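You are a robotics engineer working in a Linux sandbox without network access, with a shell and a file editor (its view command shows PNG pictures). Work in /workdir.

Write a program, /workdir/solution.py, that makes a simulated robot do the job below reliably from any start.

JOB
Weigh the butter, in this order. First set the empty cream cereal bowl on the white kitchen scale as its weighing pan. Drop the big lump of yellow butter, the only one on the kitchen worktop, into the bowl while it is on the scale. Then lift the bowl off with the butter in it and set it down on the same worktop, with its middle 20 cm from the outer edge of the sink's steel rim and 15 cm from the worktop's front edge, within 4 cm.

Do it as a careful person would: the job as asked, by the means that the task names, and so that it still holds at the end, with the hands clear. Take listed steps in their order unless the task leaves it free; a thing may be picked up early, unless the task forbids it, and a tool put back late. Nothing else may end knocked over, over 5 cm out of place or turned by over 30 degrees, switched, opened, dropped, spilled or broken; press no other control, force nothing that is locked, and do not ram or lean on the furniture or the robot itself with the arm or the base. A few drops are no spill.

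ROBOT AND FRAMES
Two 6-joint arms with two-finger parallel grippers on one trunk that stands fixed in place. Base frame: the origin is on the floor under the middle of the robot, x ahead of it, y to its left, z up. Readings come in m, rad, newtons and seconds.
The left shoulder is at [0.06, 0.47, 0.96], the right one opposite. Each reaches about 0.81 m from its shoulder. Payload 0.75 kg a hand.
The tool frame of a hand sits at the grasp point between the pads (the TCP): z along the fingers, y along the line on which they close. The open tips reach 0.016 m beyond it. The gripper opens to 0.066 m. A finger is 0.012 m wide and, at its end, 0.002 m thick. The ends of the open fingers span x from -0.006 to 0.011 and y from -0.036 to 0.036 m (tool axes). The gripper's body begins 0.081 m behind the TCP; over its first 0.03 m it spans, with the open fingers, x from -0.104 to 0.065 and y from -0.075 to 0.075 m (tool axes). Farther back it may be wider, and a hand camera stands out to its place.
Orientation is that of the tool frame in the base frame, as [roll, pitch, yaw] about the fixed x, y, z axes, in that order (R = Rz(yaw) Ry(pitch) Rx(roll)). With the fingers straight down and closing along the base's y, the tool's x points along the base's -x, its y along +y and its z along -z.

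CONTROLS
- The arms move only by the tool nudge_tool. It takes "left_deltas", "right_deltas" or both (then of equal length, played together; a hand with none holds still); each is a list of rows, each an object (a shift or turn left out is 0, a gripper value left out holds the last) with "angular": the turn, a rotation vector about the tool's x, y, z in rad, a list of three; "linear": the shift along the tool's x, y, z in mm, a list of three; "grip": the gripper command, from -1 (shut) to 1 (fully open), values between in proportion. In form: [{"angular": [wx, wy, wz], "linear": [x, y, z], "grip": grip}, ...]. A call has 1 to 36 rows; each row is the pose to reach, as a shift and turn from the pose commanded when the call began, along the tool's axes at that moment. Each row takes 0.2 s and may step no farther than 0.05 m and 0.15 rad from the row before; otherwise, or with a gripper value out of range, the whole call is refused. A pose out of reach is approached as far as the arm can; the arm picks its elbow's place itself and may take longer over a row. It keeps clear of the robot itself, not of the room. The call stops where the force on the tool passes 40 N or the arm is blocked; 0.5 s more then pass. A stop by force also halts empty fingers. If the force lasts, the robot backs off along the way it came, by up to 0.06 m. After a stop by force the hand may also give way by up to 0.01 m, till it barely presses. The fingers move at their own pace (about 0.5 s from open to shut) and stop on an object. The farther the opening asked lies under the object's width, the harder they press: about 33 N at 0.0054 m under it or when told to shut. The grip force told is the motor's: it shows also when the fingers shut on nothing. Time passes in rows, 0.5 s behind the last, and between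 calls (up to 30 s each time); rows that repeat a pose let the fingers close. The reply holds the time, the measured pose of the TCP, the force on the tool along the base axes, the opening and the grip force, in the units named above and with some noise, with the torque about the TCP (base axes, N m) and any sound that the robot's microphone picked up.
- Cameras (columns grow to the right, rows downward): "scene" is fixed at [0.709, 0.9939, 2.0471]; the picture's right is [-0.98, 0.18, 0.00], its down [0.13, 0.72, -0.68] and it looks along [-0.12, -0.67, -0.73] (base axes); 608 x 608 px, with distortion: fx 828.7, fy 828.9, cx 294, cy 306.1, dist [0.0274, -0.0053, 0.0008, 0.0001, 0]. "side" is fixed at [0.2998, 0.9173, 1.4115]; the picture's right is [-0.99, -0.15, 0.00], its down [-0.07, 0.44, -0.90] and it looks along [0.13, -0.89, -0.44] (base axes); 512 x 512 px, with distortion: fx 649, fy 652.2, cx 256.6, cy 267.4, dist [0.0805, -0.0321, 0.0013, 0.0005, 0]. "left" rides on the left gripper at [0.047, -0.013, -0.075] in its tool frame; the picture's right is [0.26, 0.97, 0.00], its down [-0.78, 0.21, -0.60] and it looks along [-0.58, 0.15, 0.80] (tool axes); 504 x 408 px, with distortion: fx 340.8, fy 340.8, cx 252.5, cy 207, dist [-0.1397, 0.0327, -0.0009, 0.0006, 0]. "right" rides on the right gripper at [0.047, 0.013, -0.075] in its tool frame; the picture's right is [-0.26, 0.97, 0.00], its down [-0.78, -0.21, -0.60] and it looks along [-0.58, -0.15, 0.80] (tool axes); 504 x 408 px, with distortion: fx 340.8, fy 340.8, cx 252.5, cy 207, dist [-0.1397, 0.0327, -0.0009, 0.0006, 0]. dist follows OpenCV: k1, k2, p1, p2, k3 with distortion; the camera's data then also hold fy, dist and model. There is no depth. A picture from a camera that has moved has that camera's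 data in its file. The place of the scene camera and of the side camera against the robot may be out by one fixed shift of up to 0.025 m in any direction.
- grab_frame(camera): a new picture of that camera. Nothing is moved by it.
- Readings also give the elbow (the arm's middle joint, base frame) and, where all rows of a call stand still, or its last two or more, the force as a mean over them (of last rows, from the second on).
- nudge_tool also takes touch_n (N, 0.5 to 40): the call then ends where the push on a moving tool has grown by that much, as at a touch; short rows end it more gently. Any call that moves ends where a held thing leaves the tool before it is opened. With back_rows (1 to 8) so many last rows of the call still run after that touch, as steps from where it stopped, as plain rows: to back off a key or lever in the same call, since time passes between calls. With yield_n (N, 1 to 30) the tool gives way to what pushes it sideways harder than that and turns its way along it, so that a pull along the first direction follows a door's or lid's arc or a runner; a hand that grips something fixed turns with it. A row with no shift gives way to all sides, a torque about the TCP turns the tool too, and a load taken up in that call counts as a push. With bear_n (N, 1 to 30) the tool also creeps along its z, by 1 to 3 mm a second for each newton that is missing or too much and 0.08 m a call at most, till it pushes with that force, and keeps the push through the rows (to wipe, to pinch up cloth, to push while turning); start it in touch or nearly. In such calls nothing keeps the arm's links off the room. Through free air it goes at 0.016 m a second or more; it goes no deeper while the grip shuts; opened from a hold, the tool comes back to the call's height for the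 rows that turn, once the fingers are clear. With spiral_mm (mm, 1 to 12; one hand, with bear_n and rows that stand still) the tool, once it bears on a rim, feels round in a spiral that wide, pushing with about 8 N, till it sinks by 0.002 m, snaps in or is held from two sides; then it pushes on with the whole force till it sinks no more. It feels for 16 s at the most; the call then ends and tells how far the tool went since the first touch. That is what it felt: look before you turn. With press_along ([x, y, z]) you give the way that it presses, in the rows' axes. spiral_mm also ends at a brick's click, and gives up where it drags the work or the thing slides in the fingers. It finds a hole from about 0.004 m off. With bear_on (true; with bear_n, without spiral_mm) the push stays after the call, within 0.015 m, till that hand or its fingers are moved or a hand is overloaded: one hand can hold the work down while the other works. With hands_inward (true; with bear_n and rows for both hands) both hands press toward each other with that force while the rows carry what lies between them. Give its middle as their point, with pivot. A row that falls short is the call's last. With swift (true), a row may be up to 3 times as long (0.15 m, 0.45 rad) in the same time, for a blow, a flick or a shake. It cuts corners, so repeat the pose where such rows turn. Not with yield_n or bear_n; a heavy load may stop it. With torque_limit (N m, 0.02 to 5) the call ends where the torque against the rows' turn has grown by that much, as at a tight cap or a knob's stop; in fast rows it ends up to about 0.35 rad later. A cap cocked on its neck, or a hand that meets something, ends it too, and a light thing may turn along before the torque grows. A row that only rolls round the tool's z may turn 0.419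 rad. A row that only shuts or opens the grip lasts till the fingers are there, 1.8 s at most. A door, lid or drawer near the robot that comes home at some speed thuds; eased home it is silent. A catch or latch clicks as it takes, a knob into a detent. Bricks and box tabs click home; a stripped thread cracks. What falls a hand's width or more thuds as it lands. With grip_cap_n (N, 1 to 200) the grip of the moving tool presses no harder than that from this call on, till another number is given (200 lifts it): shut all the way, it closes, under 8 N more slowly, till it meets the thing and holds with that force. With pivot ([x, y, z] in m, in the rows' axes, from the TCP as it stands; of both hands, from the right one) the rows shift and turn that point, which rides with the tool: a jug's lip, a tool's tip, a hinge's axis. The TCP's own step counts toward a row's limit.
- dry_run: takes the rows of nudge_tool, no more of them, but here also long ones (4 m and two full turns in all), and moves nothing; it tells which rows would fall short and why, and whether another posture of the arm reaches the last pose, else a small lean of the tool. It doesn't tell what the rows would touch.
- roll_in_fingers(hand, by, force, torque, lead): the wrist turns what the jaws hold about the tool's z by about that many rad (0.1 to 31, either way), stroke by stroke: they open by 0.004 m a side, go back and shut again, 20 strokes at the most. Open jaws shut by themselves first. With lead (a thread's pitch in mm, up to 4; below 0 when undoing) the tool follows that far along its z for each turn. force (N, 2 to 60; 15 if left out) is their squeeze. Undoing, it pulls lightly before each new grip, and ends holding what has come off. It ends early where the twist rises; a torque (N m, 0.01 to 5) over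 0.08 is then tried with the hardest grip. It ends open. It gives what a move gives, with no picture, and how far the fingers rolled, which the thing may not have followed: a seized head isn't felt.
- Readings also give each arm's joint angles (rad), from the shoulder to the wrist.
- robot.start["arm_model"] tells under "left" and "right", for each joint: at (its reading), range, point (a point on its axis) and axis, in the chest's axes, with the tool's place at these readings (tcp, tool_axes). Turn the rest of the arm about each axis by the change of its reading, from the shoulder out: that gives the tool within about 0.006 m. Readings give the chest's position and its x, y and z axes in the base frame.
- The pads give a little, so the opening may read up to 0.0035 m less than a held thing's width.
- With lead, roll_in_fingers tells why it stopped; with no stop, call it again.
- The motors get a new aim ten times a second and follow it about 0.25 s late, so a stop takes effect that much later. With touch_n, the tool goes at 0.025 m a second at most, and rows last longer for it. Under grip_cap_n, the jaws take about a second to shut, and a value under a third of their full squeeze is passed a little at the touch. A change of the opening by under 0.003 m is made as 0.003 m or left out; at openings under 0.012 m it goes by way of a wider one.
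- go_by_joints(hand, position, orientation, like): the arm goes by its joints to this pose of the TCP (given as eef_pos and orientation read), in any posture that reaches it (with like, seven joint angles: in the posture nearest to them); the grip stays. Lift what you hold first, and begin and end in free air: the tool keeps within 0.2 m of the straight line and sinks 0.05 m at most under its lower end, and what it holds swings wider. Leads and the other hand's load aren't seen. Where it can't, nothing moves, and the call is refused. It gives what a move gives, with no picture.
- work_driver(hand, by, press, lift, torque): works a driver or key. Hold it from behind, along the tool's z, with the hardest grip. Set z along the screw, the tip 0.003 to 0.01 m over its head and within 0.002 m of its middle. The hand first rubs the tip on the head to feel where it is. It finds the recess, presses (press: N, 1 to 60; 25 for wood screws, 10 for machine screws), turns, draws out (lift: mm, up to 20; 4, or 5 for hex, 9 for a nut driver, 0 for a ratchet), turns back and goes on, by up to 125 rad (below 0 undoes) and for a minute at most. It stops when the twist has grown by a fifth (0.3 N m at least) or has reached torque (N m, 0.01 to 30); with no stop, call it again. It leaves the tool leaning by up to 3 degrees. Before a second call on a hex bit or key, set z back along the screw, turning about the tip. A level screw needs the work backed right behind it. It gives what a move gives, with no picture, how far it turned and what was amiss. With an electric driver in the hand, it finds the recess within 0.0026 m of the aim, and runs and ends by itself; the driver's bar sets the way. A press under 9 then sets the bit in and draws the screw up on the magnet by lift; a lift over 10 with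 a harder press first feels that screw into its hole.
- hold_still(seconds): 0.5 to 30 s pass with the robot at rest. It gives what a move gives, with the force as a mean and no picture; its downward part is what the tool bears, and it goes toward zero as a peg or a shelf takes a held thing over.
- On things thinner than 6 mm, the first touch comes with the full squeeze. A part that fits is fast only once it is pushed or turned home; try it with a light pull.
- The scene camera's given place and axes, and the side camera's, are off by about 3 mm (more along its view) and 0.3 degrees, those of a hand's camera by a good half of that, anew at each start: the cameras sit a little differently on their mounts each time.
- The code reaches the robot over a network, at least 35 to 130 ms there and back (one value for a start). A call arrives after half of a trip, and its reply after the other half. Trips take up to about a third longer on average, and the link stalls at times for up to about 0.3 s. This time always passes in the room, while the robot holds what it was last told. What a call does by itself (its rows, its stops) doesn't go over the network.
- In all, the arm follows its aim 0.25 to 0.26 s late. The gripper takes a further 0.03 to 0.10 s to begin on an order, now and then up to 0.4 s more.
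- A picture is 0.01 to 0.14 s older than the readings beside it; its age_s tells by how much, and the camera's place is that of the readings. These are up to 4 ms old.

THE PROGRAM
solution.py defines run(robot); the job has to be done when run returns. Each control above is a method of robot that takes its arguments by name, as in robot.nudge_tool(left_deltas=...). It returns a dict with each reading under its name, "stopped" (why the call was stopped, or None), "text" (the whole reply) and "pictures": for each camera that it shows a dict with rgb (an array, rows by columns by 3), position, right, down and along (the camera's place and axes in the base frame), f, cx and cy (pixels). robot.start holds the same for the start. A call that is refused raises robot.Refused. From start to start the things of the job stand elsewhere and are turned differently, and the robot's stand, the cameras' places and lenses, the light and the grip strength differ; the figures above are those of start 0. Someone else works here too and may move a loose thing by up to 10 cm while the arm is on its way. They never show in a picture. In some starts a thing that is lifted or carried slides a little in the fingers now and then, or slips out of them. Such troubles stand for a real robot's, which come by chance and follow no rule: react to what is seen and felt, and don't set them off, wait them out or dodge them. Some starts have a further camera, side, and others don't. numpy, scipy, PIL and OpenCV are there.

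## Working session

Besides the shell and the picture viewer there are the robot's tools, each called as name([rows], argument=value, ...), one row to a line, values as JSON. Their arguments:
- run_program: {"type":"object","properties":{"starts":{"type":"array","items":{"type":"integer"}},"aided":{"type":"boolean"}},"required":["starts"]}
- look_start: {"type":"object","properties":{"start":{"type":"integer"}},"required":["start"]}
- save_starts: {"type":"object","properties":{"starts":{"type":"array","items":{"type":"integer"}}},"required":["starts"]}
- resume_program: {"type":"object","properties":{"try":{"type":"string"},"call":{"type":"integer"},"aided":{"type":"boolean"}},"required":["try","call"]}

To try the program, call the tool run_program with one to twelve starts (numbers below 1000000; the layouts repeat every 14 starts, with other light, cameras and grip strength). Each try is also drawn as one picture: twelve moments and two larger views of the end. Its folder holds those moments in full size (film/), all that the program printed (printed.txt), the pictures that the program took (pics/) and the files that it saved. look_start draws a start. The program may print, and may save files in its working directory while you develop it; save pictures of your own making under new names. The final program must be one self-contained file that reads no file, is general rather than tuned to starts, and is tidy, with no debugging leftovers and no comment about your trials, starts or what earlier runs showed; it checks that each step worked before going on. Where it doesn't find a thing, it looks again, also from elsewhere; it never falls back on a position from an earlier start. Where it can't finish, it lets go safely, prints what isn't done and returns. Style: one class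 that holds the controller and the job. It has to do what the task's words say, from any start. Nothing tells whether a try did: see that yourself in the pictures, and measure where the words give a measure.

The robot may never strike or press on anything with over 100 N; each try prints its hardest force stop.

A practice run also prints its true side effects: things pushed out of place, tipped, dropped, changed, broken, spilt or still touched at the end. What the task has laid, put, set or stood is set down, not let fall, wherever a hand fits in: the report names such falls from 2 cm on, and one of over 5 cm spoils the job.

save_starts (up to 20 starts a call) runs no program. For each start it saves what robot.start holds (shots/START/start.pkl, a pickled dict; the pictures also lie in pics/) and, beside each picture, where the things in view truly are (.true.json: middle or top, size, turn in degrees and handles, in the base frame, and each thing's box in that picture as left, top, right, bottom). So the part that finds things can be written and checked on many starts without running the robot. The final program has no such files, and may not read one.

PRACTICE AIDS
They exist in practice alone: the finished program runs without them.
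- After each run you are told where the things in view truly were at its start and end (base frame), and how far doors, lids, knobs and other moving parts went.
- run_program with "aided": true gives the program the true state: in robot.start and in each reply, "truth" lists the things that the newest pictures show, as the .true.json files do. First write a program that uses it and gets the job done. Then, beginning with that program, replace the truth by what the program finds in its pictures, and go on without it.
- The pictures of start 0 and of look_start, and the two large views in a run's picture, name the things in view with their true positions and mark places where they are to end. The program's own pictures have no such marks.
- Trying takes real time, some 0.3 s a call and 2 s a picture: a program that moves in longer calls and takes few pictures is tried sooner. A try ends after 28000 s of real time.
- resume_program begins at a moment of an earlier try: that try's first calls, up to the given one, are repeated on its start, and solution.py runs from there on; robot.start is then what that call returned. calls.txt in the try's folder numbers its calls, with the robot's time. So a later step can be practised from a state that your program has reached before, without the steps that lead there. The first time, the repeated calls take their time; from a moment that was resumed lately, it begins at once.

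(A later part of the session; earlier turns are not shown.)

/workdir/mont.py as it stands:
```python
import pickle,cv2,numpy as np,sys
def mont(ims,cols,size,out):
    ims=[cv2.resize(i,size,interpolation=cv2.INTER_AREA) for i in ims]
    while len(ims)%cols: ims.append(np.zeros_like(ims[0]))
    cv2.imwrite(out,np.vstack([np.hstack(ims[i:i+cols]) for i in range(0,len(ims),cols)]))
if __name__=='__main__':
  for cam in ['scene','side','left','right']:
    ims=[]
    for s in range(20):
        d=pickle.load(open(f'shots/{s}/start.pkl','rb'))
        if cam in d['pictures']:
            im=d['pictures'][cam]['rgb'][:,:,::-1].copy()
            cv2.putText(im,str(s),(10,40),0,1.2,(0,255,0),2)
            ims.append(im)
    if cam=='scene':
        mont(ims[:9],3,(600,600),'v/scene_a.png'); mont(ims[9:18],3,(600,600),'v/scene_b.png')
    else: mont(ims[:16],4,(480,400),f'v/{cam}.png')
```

```bash
cd /workdir && ls && wc -l solution.py ctl.py && cat solution.py
```

```text
collect.py
ctl.py
dev.py
mont.py
p0.py
pics
runs
see.py
shots
solution.py
start0
t1.py
t2.py
t3.py
t4.py
t5.py
t6.py
t7.py
v
  448 solution.py
   79 ctl.py
  527 total
"""Weigh the butter: bowl onto the scale, butter into the bowl, bowl onto its place on the worktop.

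Things are found by fitting their known outlines to the pictures. The fixed cameras give the first,
rough places. Each grasp is then guided by the hand's own camera, which shares the errors of the
arm's readings and so tells truly where a thing is against the fingers. Units are metres and radians.
"""
import itertools
from types import SimpleNamespace

import cv2
import numpy as np
from scipy.spatial.transform import Rotation

AHEAD, LEFT, UP = np.eye(3)
LEVEL = np.array([1.0, 1.0, 0.0])

# The place asked for the bowl, and how near it has to stand to its places.
FROM_SINK, FROM_FRONT = 0.20, 0.15
GOAL_TOLERANCE, PAN_TOLERANCE = 0.022, 0.028

# The things. Each model has its origin in the middle of its underside.
WORKTOP_Z = 0.91
BOWL_RADIUS, BOWL_HEIGHT, BOWL_FOOT = 0.0745, 0.068, 0.034
BOWL_RING = (0.033, 0.012)  # radius and height of the groove round its floor
BOWL_WALL = ((0.036, 0.007), (0.050, 0.017), (0.060, 0.028), (0.067, 0.040), (0.0715, 0.052), (0.0745, 0.066))
SCALE_LENGTH, SCALE_WIDTH, SCALE_HEIGHT, SCALE_CORNER = 0.22, 0.17, 0.018, 0.018
PAN_OFFSET = 0.018  # from the scale's middle, away from its display
BUTTER_LAYERS = (  # height, half thickness, half width, sideways shift
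    (0.000, 0.0170, 0.0250, 0.001), (0.012, 0.0185, 0.0270, 0.001), (0.024, 0.0183, 0.0260, 0.001),
    (0.036, 0.0164, 0.0235, 0.000), (0.046, 0.0134, 0.0205, -0.002), (0.053, 0.0085, 0.0155, -0.005),
    (0.057, 0.0050, 0.0095, -0.005))

# The pinch on the bowl's wall: its distance from the bowl's axis, its height, and the wall's slope there.
PINCH_RADIUS, PINCH_HEIGHT, PINCH_LEAN = 0.067, 0.045, np.radians(26)
BOWL_SQUEEZE, BUTTER_SQUEEZE = 200, 5  # newtons; butter dents easily

# The arms.
HANDS = ("left", "right")
BOWL_HAND = "left"
UPPER_ARM, FOREARM, HAND_LENGTH = 0.306, 0.3, 0.2
PLANNED_STRETCH, FULL_STRETCH, WRIST_BEND = 0.59, 0.602, 2.1
FULL_OPENING = 0.066
CLEAR_Z = WORKTOP_Z + 0.25
GRIPPER_HULL = np.array([(x, y, -0.081) for x in (-0.104, -0.05, 0, 0.065) for y in (-0.075, 0, 0.075)]
                        + [(0, side * y, z) for side in (-1, 1) for y, z in ((0.05, -0.025), (0.07, -0.055))]
                        + [(0.05, 0, -0.065)])

# The part of the room that is searched, as a plan with square cells.
CELL = 0.003
PLAN = np.stack(np.meshgrid(np.arange(0.15, 1.05, CELL), np.arange(-0.75, 0.75, CELL), [0], indexing="ij"), -1)[:, :, 0]

# Weights on the colour planes, which are log green, log green/red and log blue/green.
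ANY_COLOUR = np.array([1.0, 2.5, 2.0], np.float32)
PALE = np.array([0.7, 1.0, 1.0], np.float32)
YELLOW = np.array([0.0, 1.0, -0.8], np.float32)


# ---------------------------------------------------------------- geometry

def unit(vectors):
    return vectors / np.maximum(np.linalg.norm(vectors, axis=-1, keepdims=True), 1e-12)


def apart(a, b):
    """The distance between two points as seen from above."""
    return np.linalg.norm((a - b) * LEVEL, axis=-1)


def at_height(point, z):
    return point * LEVEL + z * UP


def turned(rotation_vector):
    return Rotation.from_rotvec(rotation_vector).as_matrix()


def yaw_of(rotation):
    return np.arctan2(rotation[1, 0], rotation[0, 0])


def tool_frame(heading, lean=0.0, roll=0.0):
    """The tool's axes with the fingers leaning from straight down toward a level heading, then rolled."""
    z = np.sin(lean) * heading - np.cos(lean) * UP
    x = -np.cos(lean) * heading - np.sin(lean) * UP
    return np.c_[x, np.cross(z, x), z] @ turned(roll * UP)


def circle(radius, z, count=72):
    angle = np.linspace(0, 2 * np.pi, count, endpoint=False)
    return np.c_[radius * np.cos(angle), radius * np.sin(angle), np.full(count, z)]


def resample(loop, count):
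    loop = np.vstack([loop, loop[:1]])
    way = np.r_[0, np.cumsum(np.linalg.norm(np.diff(loop, axis=0), axis=1))]
    stations = np.linspace(0, way[-1], count, endpoint=False)
    return np.stack([np.interp(stations, way, axis) for axis in loop.T], -1)


def silhouette(cloud, eye, count):
    """The outline of a convex cloud of points as seen from the eye."""
    ahead = unit(cloud.mean(0) - eye)
    side = unit(np.cross(ahead, np.eye(3)[np.abs(ahead).argmin()]))
    rays = cloud - eye
    flat = rays @ np.c_[side, np.cross(ahead, side)] / np.maximum(rays @ ahead, 1e-3)[:, None]
    return resample(cloud[cv2.convexHull(flat.astype(np.float32), returnPoints=False)[:, 0]], count)


# ---------------------------------------------------------------- models of the things

def scale_outline():
    arcs = circle(SCALE_CORNER, SCALE_HEIGHT - 0.001, 32) @ turned(np.pi / 32 * UP)
    return resample(arcs + np.sign(arcs) * [SCALE_LENGTH / 2 - SCALE_CORNER, SCALE_WIDTH / 2 - SCALE_CORNER, 0], 120)


def butter_cloud():
    ring = circle(1, 0, 28)
    ring = np.sign(ring) * np.abs(ring) ** 0.8
    return np.vstack([ring * [thick, wide, 0] + [shift, 0, z] for z, thick, wide, shift in BUTTER_LAYERS])


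BOWL_CLOUD = np.vstack([circle(radius, z, 48) for radius, z in BOWL_WALL])
BOWL_RIM = circle(BOWL_RADIUS, BOWL_HEIGHT - 0.0015)
SCALE_OUTLINE = scale_outline()
BUTTER_CLOUD = butter_cloud()


def bowl_contours(eye):
    """The bowl's lines as seen from the eye, each as (closed loop, which of its points show, look)."""
    wall = silhouette(BOWL_CLOUD, eye, 72)
    ring = circle(*BOWL_RING, 36)
    at_rim = ring + (eye - ring) * (BOWL_HEIGHT - BOWL_RING[1]) / max(eye[2] - BOWL_RING[1], 1e-3)
    return [(BOWL_RIM, np.ones(len(BOWL_RIM), bool), "edge"),
            (wall, wall[:, 2] < BOWL_HEIGHT - 0.012, "edge"),
            (ring, apart(at_rim, 0) < BOWL_RADIUS - 0.008, "groove")]


def scale_contours(eye):
    return [(SCALE_OUTLINE, np.ones(len(SCALE_OUTLINE), bool), "pale")]


def butter_contours(cloud):
    return lambda eye: [(silhouette(cloud, eye, 60), np.ones(60, bool), "yellow")]


# ---------------------------------------------------------------- pictures

def make_view(picture, fixed):
    """The camera model and colour planes of a picture; 'clear' is 0 where the dark robot is in the way."""
    rgb = cv2.GaussianBlur(picture["rgb"].astype(np.float32), (0, 0), 0.8)
    red, green, blue = np.moveaxis(np.log(rgb + 8), -1, 0)
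    lit = np.percentile(red, 85)
    robot = (red < lit - 1.15) | ((red < lit - 0.45) & (blue - red > -0.12))
    robot = cv2.morphologyEx(robot.astype(np.uint8), cv2.MORPH_OPEN, np.ones((9, 9), np.uint8))
    planes = np.dstack([green, green - red, blue - green])
    return SimpleNamespace(
        fixed=fixed,
        eye=np.array(picture["position"], float),
        axes=np.array([picture["right"], picture["down"], picture["along"]], float),
        focal=np.array([picture["f"], picture.get("fy", picture["f"])], float),
        centre=np.array([picture["cx"], picture["cy"]], float),
        dist=np.array(picture.get("dist", np.zeros(5)), float),
        planes=planes,
        usual_yellow=np.median((planes @ YELLOW)[red >= lit - 0.6]),
        clear=1 - cv2.dilate(robot, np.ones((7, 7), np.uint8)).astype(np.float32))


def project(view, points):
    """The pixels of points of the base frame; what is far out of view lands far off the picture."""
    local = (points - view.eye) @ view.axes.T
    x, y = np.moveaxis(local[..., :2] / np.maximum(local[..., 2:], 1e-3), -1, 0)
    k1, k2, p1, p2, k3 = view.dist
    r2 = np.minimum(x * x + y * y, 1.6)
    gain = 1 + r2 * (k1 + r2 * (k2 + r2 * k3)) + 2 * np.clip(p1 * y + p2 * x, -0.01, 0.01)
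    return np.stack([x * gain + p2 * r2, y * gain + p1 * r2], -1) * view.focal + view.centre


def sample(image, pixels, border=cv2.BORDER_REPLICATE):
    """An image's values at a list or a table of pixels."""
    table = np.clip(pixels, -9999, 9999).astype(np.float32).reshape(len(pixels), -1, 2)
    values = cv2.remap(image, table, None, cv2.INTER_LINEAR, borderMode=border)
    return values.reshape(pixels.shape[:-1] + image.shape[2:])


def is_clear(view, pixels):
    return sample(view.clear, pixels, cv2.BORDER_CONSTANT) > 0.99


def without(view, cloud):
    """The view with the part hidden by a convex thing left out."""
    hull = cv2.convexHull(np.clip(project(view, cloud), -9999, 9999).astype(np.int32))
    clear = cv2.polylines(cv2.fillConvexPoly(view.clear.copy(), hull, 0), [hull], True, 0, 5)
    return SimpleNamespace(**{**vars(view), "clear": clear})


def levelled(fit, yaw=None):
    """The fit's view and place after the camera is turned so that the thing stands level, at a known yaw."""
    view = fit.view
    mend = turned(-fit.lean)
    if yaw is not None:
        mend = turned(((yaw - yaw_of(mend @ fit.rotation) + np.pi / 2) % np.pi - np.pi / 2) * UP) @ mend
    place = view.eye + mend @ (fit.position - view.eye)
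    sunk = (place[2] - fit.level) * UP
    return SimpleNamespace(**{**vars(view), "eye": view.eye - sunk, "axes": view.axes @ mend.T}), place - sunk


def plan_view(view, z):
    """The picture redrawn from above for things at the height z: colour planes, and where they are known."""
    pixels = project(view, PLAN + z * UP)
    blur = CELL / 3 * view.focal[0] / max(view.eye[2] - z, 0.1)
    return sample(cv2.GaussianBlur(view.planes, (0, 0), blur), pixels), is_clear(view, pixels).astype(np.float32)


def peaks(score, count, spacing, near, within):
    """The best cells of a plan that lie within a distance of 'near' (anywhere, if that is None)."""
    score = score.copy() if near is None else score * (apart(PLAN, near) < within)
    cells = []
    while len(cells) < count and score.max() > 0:
        cells.append(np.unravel_index(score.argmax(), score.shape))
        score[apart(PLAN, PLAN[cells[-1]]) < spacing] = 0
    return cells


def outline_matches(view, z, outlines):
    """For each level outline, how well the edges in the plan follow it round every cell."""
    planes, known = plan_view(view, z)
    dx, dy = np.gradient(planes * ANY_COLOUR, axis=(0, 1))
    weight = cv2.erode(known, np.ones((3, 3), np.uint8)) / ((dx * dx + dy * dy).sum(-1) + 0.05 ** 2)
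    fields = [cv2.GaussianBlur(field.sum(-1) * weight, (0, 0), 0.7 if view.fixed else 1.3)
              for field in (dx * dx - dy * dy, 2 * dx * dy)]
    scores = np.zeros(known.shape + (len(outlines),))
    for index, outline in enumerate(outlines):
        along = np.roll(outline, -1, 0) - np.roll(outline, 1, 0)
        twice_normal = 2 * np.arctan2(-along[:, 0], along[:, 1])
        cells = np.round(outline[:, :2] / CELL).astype(int)
        half = np.abs(cells).max()
        for field, part in zip(fields, (np.cos(twice_normal), np.sin(twice_normal))):
            kernel = np.zeros((2 * half + 1, 2 * half + 1), np.float32)
            np.add.at(kernel, tuple((cells + half).T), part / len(outline))
            scores[..., index] += cv2.filter2D(field, -1, kernel, borderType=cv2.BORDER_CONSTANT)
    return scores


def edge_strength(view, profiles, look):
    """How much each place of colour profiles, taken outward across a contour, has that contour's look."""
    def drop(values):
        return np.roll(values, 2, 1) - np.roll(values, -2, 1)

    if look == "groove":
        light = profiles[..., 0]
        return 6 * (np.minimum(np.roll(light, 3, 1), np.roll(light, -3, 1)) - light)
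    if look == "yellow":
        return 2.5 * drop(np.clip(profiles @ YELLOW - view.usual_yellow, -0.02, 0.3))
    if look == "pale":
        return drop(profiles @ PALE)
    step = drop(profiles)
    return np.linalg.norm(step * ANY_COLOUR, axis=-1) * np.where(step[..., 0] + 2 * step[..., 1] > -0.05, 1, 0.5)


def match_contour(view, points, look, window):
    """Seek edges across a closed contour. Gives for each point whether it is in view, and a row of
    its normal, the edge's pixel, that pixel's spread, the window in pixels and the edge's worth."""
    pixels = project(view, points)
    normals = unit(np.roll(pixels, -1, 0) - np.roll(pixels, 1, 0))[:, ::-1] * [1, -1]
    normals *= np.sign(((pixels - pixels.mean(0)) * normals).sum())
    per_metre = view.focal[0] / np.maximum(np.linalg.norm(points - view.eye, axis=1), 0.04)[:, None]
    pace, width = np.maximum(0.0004 * per_metre, 0.7), np.maximum(window * per_metre, 1.2)
    half = int(1.5 * (width / pace).max()) + 4
    offsets = np.arange(-half, half + 1) * pace
    places = pixels[:, None] + offsets[..., None] * normals[:, None]
    clear = is_clear(view, places)
    strength = edge_strength(view, sample(view.planes, places), look) * clear
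    crest = (strength >= np.roll(strength, 1, 1)) & (strength >= np.roll(strength, -1, 1))
    worth = np.tanh(strength / 0.25) * np.exp(-0.5 * (offsets / width) ** 2) * crest
    worth[:, :3] = worth[:, -3:] = 0
    best = np.arange(len(points)), worth.argmax(1)
    return clear[:, half], np.c_[normals, places[best], np.maximum(0.0012 * per_metre, 0.7), width, worth[best]]


def fit_model(view, contours, position, yaw, level, reach=0.01, lean=np.zeros(3), give=1.0):
    """Pull a model's contours onto the picture's edges, from a first pose that is within 'reach'.

    The thing stands on a surface at the height 'level', the less surely the greater 'give' is. A hand
    camera is read some degrees wrong, so the thing may seem to lean. In the result, 'shown' is the
    share of the contours that is in view and 'support' tells how well that share lies on edges.
    """
    tilt, slack = (0.002, 0.001) if view.fixed else (0.07 * give, 0.012 * give)
    state = np.r_[position, lean[:2], yaw]

    def pose(s):
        return s[:3], turned([s[3], s[4], 0]) @ turned(s[5] * UP)

    def misfit(s):
        origin, rotation = pose(s)
        across = ((project(view, origin + points @ rotation.T) - targets) * normals).sum(1)
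        height = rotation[:, 2] @ (view.eye - origin) - (view.eye[2] - level)
        return np.r_[across / spread, s[3:5] / tilt, height / slack, (s - state) / [0.03, 0.03, 0.03, 0.3, 0.3, 0.5]]

    for window in np.r_[np.geomspace(reach, 0.002, 7), 0.002, 0.0015]:
        origin, rotation = pose(state)
        rows, total = [], 0
        for loop, shows, look in contours((view.eye - origin) @ rotation):
            in_view, matches = match_contour(view, origin + loop @ rotation.T, look, window)
            rows.append(np.c_[loop, matches][shows & in_view])
            total += shows.sum()
        rows = np.vstack(rows)
        if len(rows) < 10:
            return None
        points, normals, targets, (spread, width, worth) = rows[:, :3], rows[:, 3:5], rows[:, 5:7], rows[:, 7:].T
        trial = state.copy()
        for _ in range(3):
            residual = misfit(trial)
            slope = np.stack([misfit(trial + step) - residual for step in np.eye(6) * 1e-5], -1) / 1e-5
            weight = np.ones(len(residual))
            weight[:len(rows)] = 0.3 * worth / (1 + (2 * residual[:len(rows)] * spread / width) ** 2)
            trial -= np.linalg.solve(slope.T @ (slope * weight[:, None]), slope.T @ (weight * residual))
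        state = trial
    origin, rotation = pose(state)
    return SimpleNamespace(view=view, position=origin, rotation=rotation, lean=np.r_[state[3:5], 0], level=level,
                           support=worth.mean(), shown=len(rows) / total)


def placed(fit, points):
    return fit.position + points @ fit.rotation.T


def colours(fit, points):
    """The colours at those points of a fitted model that are in view."""
    pixels = project(fit.view, placed(fit, points))
    return sample(fit.view.planes, pixels)[is_clear(fit.view, pixels)]


def contrast(fit, inner, outer):
    inside, outside = colours(fit, inner), colours(fit, outer)
    return np.median(inside, 0) - np.median(outside, 0) if min(len(inside), len(outside)) >= 5 else np.zeros(3)


def best_fit(fits, support, shown, looks_right):
    good = [fit for fit in fits if fit and fit.support > support and fit.shown > shown and looks_right(fit)]
    return max(good, key=lambda fit: fit.support * fit.shown ** 0.3, default=None)


# ---------------------------------------------------------------- finding the things

def find_bowl(view, level_at, near=None, within=np.inf):
    """The bowl; level_at(point) is the height of the surface there."""
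    def looks_right(fit):
        light, green, _ = contrast(fit, BOWL_RIM * [0.85, 0.85, 1], BOWL_RIM * [1.3, 1.3, 1])
        return light > -0.35 and green > -0.03 and np.median(colours(fit, BOWL_RIM) @ YELLOW) > view.usual_yellow - 0.12

    rim_z = (WORKTOP_Z if near is None else level_at(near)) + BOWL_HEIGHT
    sizes = [1.0] if view.fixed else [0.86, 0.93, 1.0, 1.07, 1.15]
    scores = outline_matches(view, rim_z, [circle(BOWL_RADIUS * size, 0, 160) for size in sizes])
    guesses = [] if near is None else [near]
    for cell in peaks(scores.max(-1), 7, 0.012, near, within):
        rim = view.eye + (PLAN[cell] + rim_z * UP - view.eye) / sizes[scores[cell].argmax()]
        guesses.append(rim - BOWL_HEIGHT * UP)
    fits = [fit_model(view, bowl_contours, guess, 0, level_at(guess), 0.008) for guess in guesses]
    return best_fit(fits, 0.55, 0.35, looks_right)


def find_scale(view, near=None, within=np.inf):
    """The scale, with its x axis pointing away from the display."""
    def looks_right(fit):
        return contrast(fit, SCALE_OUTLINE * [0.9, 0.88, 1], SCALE_OUTLINE * [1.25, 1.3, 1]) @ PALE > 0.2

    yaws = np.radians(np.arange(0, 180, 6))
    outline = resample(SCALE_OUTLINE, 260)
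    scores = outline_matches(view, WORKTOP_Z + SCALE_HEIGHT, [outline @ turned(-yaw * UP) for yaw in yaws])
    fit = best_fit([fit_model(view, scale_contours, PLAN[cell] + WORKTOP_Z * UP, yaws[scores[cell].argmax()],
                              WORKTOP_Z, 0.015) for cell in peaks(scores.max(-1), 6, 0.015, near, within)],
                   0.62, 0.45, looks_right)
    if fit:
        end = np.array([(x, y, SCALE_HEIGHT) for x in np.linspace(0.076, 0.096, 5) for y in np.linspace(-0.06, 0.06, 25)])
        marks = [np.std(light[:, 0]) if len(light) else 0 for light in (colours(fit, end), colours(fit, end * [-1, 1, 1]))]
        if marks[0] > marks[1]:
            fit.rotation = fit.rotation @ turned(np.pi * UP)
    return fit


def yellow_spots(view, z, near=None, within=np.inf):
    """Places at the height z that are clearly yellower than their surroundings, over the butter's size."""
    planes, known = plan_view(view, z)
    yellow = np.maximum(planes @ YELLOW - view.usual_yellow, 0)
    radius = np.hypot(*np.mgrid[-20:21, -20:21]) * CELL
    means = []
    for part, least in ((radius < 0.016, 0.5), ((radius > 0.042) & (radius < 0.06), 0.15)):
        kernel = (part / part.sum()).astype(np.float32)
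        share = cv2.filter2D(known, -1, kernel)
        means.append(np.where(share > least, cv2.filter2D(yellow * known, -1, kernel) / np.maximum(share, least), np.nan))
    score = np.nan_to_num(means[0] - means[1])
    return [PLAN[cell] + z * UP for cell in peaks(score * (score > 0.1), 2, 0.05, near, within)]


def find_butter(view, level_at, near=None, within=np.inf):
    """The butter, standing or else lying on a side; 'cloud' in the result is its shape as it rests."""
    def looks_right(fit):
        outline = silhouette(fit.cloud, (view.eye - fit.position) @ fit.rotation, 60)
        middle = outline.mean(0)
        return contrast(fit, middle + 0.6 * (outline - middle), middle + 1.4 * (outline - middle)) @ YELLOW > 0.1

    spots = yellow_spots(view, (WORKTOP_Z if near is None else level_at(near)) + 0.027, near, within)
    fits = []
    for tipped in (0, np.pi / 2, -np.pi / 2):
        cloud = BUTTER_CLOUD @ turned(tipped * LEFT)
        cloud -= at_height((cloud.min(0) + cloud.max(0)) / 2, cloud[:, 2].min())
        for spot, yaw in itertools.product(spots, np.radians(np.arange(0, 360, 40))):
            level = level_at(spot)
            fit = fit_model(view, butter_contours(cloud), at_height(spot, level), yaw, level, 0.012)
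            if fit:
                fit.cloud, fit.support = cloud, fit.support - 0.06 * bool(tipped)
                fits.append(fit)
        if best_fit(fits, 0.72, 0.8, looks_right):
            break
    return best_fit(fits, 0.42, 0.55, looks_right)


def first_line(view, origin, outward, distances, span, darker):
    """The first long straight edge on the worktop that is met going outward: (unit normal, offset) or None."""
    normals = [turned(angle * UP) @ outward for angle in np.radians(np.arange(-7, 7.1, 1))]
    distances, span = np.arange(*distances, 0.002), np.arange(*span, 0.003)
    strength = np.zeros((len(normals), len(distances)))
    for row, normal in zip(strength, normals):
        pixels = project(view, origin + distances[:, None, None] * normal + span[:, None] * np.cross(UP, normal))
        planes = sample(view.planes, pixels) * ANY_COLOUR
        in_picture = sample(np.ones_like(view.clear), pixels, cv2.BORDER_CONSTANT) > 0.99
        known = np.roll(is_clear(view, pixels), 5, 0) & np.roll(in_picture, -3, 0)
        step = cv2.blur(np.roll(planes, 2, 0) - np.roll(planes, -2, 0), (9, 1))
        size = step[..., 0] if darker else np.linalg.norm(step, axis=-1)
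        for index in range(5, len(distances) - 3):
            if known[index].sum() >= 40:
                row[index] = np.percentile(size[index][known[index]], 35)
    met = np.flatnonzero(strength.max(0) > 0.16)
    if len(met) == 0:
        return None
    nearby = strength[:, met[0]:met[0] + 7]
    angle, index = np.unravel_index(nearby.argmax(), nearby.shape)
    return normals[angle], normals[angle] @ origin + distances[met[0] + index]


def find_goal(view, inside):
    """The bowl's place, measured from the front edge and the sink's rim; 'inside' is a point near it."""
    inside = at_height(inside, WORKTOP_Z)
    front = first_line(view, inside, -AHEAD, (0.06, 0.3), (-0.2, 0.3), darker=True)
    sink = first_line(view, inside, LEFT, (0.08, 0.35), (-0.3, 0.06), darker=False)
    if front is None or sink is None:
        return None
    return np.linalg.solve([front[0], sink[0], UP], [front[1] - FROM_FRONT, sink[1] - FROM_SINK, WORKTOP_Z])
```

```bash
cd /workdir && cat ctl.py && cat dev.py && cat t7.py && ls runs
```

```text
# The arms, in metres and radians.
HANDS = ("left", "right")
UPPER_ARM, FOREARM, HAND_LENGTH = 0.306, 0.3, 0.2
PLANNED_STRETCH, FULL_STRETCH = 0.59, 0.602
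WRIST_BEND = 2.1
FULL_OPENING = 0.066


def tool_frame(heading, lean=0.0, roll=0.0):
    """The tool's axes with the fingers leaning from straight down toward a level heading, then rolled."""
    z = np.sin(lean) * heading - np.cos(lean) * UP
    x = -np.cos(lean) * heading - np.sin(lean) * UP
    return np.c_[x, np.cross(z, x), z] @ yawed(roll)


class Unfinished(Exception):
    pass


class ButterWeigher:
    def __init__(self, robot):
        self.robot = robot
        self.state = dict(robot.start)
        chest = np.array(self.state["chest position"])
        self.shoulder = {hand: chest + self.state["arm_model"][hand]["point"][1] for hand in HANDS}
        self.aim = {hand: self.pose(hand) for hand in HANDS}

    def pose(self, hand):
        return (np.array(self.state[hand + "_eef_pos"]),
                Rotation.from_euler("xyz", self.state[hand + "_orientation"]).as_matrix())

    def heading(self, hand, point):
        """The level direction from a shoulder to a point."""
        return unit((point - self.shoulder[hand]) * [1, 1, 0])

    def wrist(self, hand, position, frame):
        return position - HAND_LENGTH * frame[:, 2] - self.shoulder[hand]

    def reachable(self, hand, position, frame):
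        wrist = self.wrist(hand, position, frame)
        stretch = np.linalg.norm(wrist)
        if not 0.22 < stretch < PLANNED_STRETCH:
            return False
        dip = np.arccos((stretch ** 2 + FOREARM ** 2 - UPPER_ARM ** 2) / (2 * stretch * FOREARM))
        rise = np.arcsin(wrist[2] / stretch) - dip
        forearm = np.cos(rise) * unit(wrist * [1, 1, 0]) + np.sin(rise) * UP
        return 0.15 < np.arccos(forearm @ frame[:, 2]) < WRIST_BEND

    def send(self, hand, position, frame, pace=0.035, opening=None, **options):
        """Command a straight move of the aim, kept within the arm's reach; tells whether it ran to its end."""
        wrist = self.wrist(hand, position, frame)
        position = position - unit(wrist) * max(np.linalg.norm(wrist) - FULL_STRETCH, 0)
        start, start_frame = self.aim[hand]
        shift = start_frame.T @ (position - start)
        turn = Rotation.from_matrix(start_frame.T @ frame).as_rotvec()
        count = int(min(max(np.linalg.norm(shift) / pace, np.linalg.norm(turn) / 0.13, 0 if opening is None else 2), 34)) + 1
        rows = []
        for share in np.r_[np.linspace(0, 1, count + 1)[1:], 1]:
            rows.append({"linear": (1000 * share * shift).tolist(), "angular": (share * turn).tolist()})
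            if opening is not None:
                rows[-1]["grip"] = float(np.clip(2 * opening / FULL_OPENING - 1, -1, 1))
        reply = self.robot.nudge_tool(**{hand + "_deltas": rows}, **options)
        self.state.update(reply)
        finished = not reply["stopped"] and "short" not in reply["text"]
        self.aim[hand] = (position, frame) if finished else self.pose(hand)
        if not finished: print("STOP", reply["stopped"], reply["text"][:300])
        return finished

    def move(self, hand, position, frame=None, within=0.02, **options):
        """Bring the hand to a pose. The soft arm rests off its aim, so the aim is corrected by the readings."""
        frame = self.aim[hand][1] if frame is None else frame
        for _ in range(4):
            if not self.send(hand, position + self.aim[hand][0] - self.pose(hand)[0], frame, **options):
                return False
            if np.linalg.norm(position - self.pose(hand)[0]) < within:
                break
        return True
import pickle,json,glob,cv2,numpy as np
import see
from see import *
from mont import mont
def start(s):
    d=pickle.load(open(f'shots/{s}/start.pkl','rb')); T={}
    for f in glob.glob(f'shots/{s}/pics/*.true.json'):
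        for t in json.load(open(f))['things']: T[t['name']]=t
    return d,T
def draw(im,fit,contours,col=(0,255,0)):
    v=fit.view
    for loop,sh,look in contours((v.eye-fit.position)@fit.rotation):
        for p in project(v,fit.position+loop@fit.rotation.T)[sh]:
            if abs(p).max()<3000: cv2.circle(im,(int(p[0]*4),int(p[1]*4)),4,col,-1,cv2.LINE_AA,2)
def bgr(p): return p['rgb'][:,:,::-1].copy()
from dev import *
import time,sys
np.set_printoptions(precision=2,suppress=True,linewidth=200)
V=[]
for s in range(20):
    d,T=start(s)
    for c in ('scene','side'): V.append((f'{s} {c}',make_view(d['pictures'][c],True),T))
for s in (1,2,4,6,9,15):
    L=pickle.load(open(f'runs/004_start{s}/log.pkl','rb'))
    for tag,c,r,st,T in L[3:5]: V.append((f'{s} {tag}',make_view(r['pictures'][c],False),T))
mm=lambda a:(a[:2]*1000).round().astype(int)
for name,v,T in V:
    t=time.time()
    p=np.array(T['kitchen scale pan']['top'])-[.018,0,.018]; G=p+[-.07,.2,0]
    f=find_scale(v); o=name
    if f is None: print(name,'no scale'); continue
    w,pl=levelled(f,0.); sh=pl-p
    o+=f' scale {mm(sh)} {f.support:.2f} yaw {np.degrees(yaw_of(f.rotation)):.0f}'
    g=find_goal(w,pl+[-.05,.2,0]); o+=f' goal {None if g is None else mm(g-G-sh)}'
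    b=find_bowl(w,lambda p:.91); o+=' bowl '+('None' if b is None else f"{mm(b.position-T['cereal bowl']['centre']-sh)} {b.support:.2f}")
    b=find_butter(w,lambda p:.91); o+=' butter '+('None' if b is None else f"{mm(b.position-T['butter piece']['centre']-sh)} {b.support:.2f} h{b.cloud[:,2].max():.3f} {(np.degrees(yaw_of(b.rotation))-T['butter piece']['yaw']+90)%180-90:.0f}")
    print(o,f'{time.time()-t:.1f}s')
002_start0
003_start5
004_start1
004_start15
004_start2
004_start4
004_start6
004_start9
```

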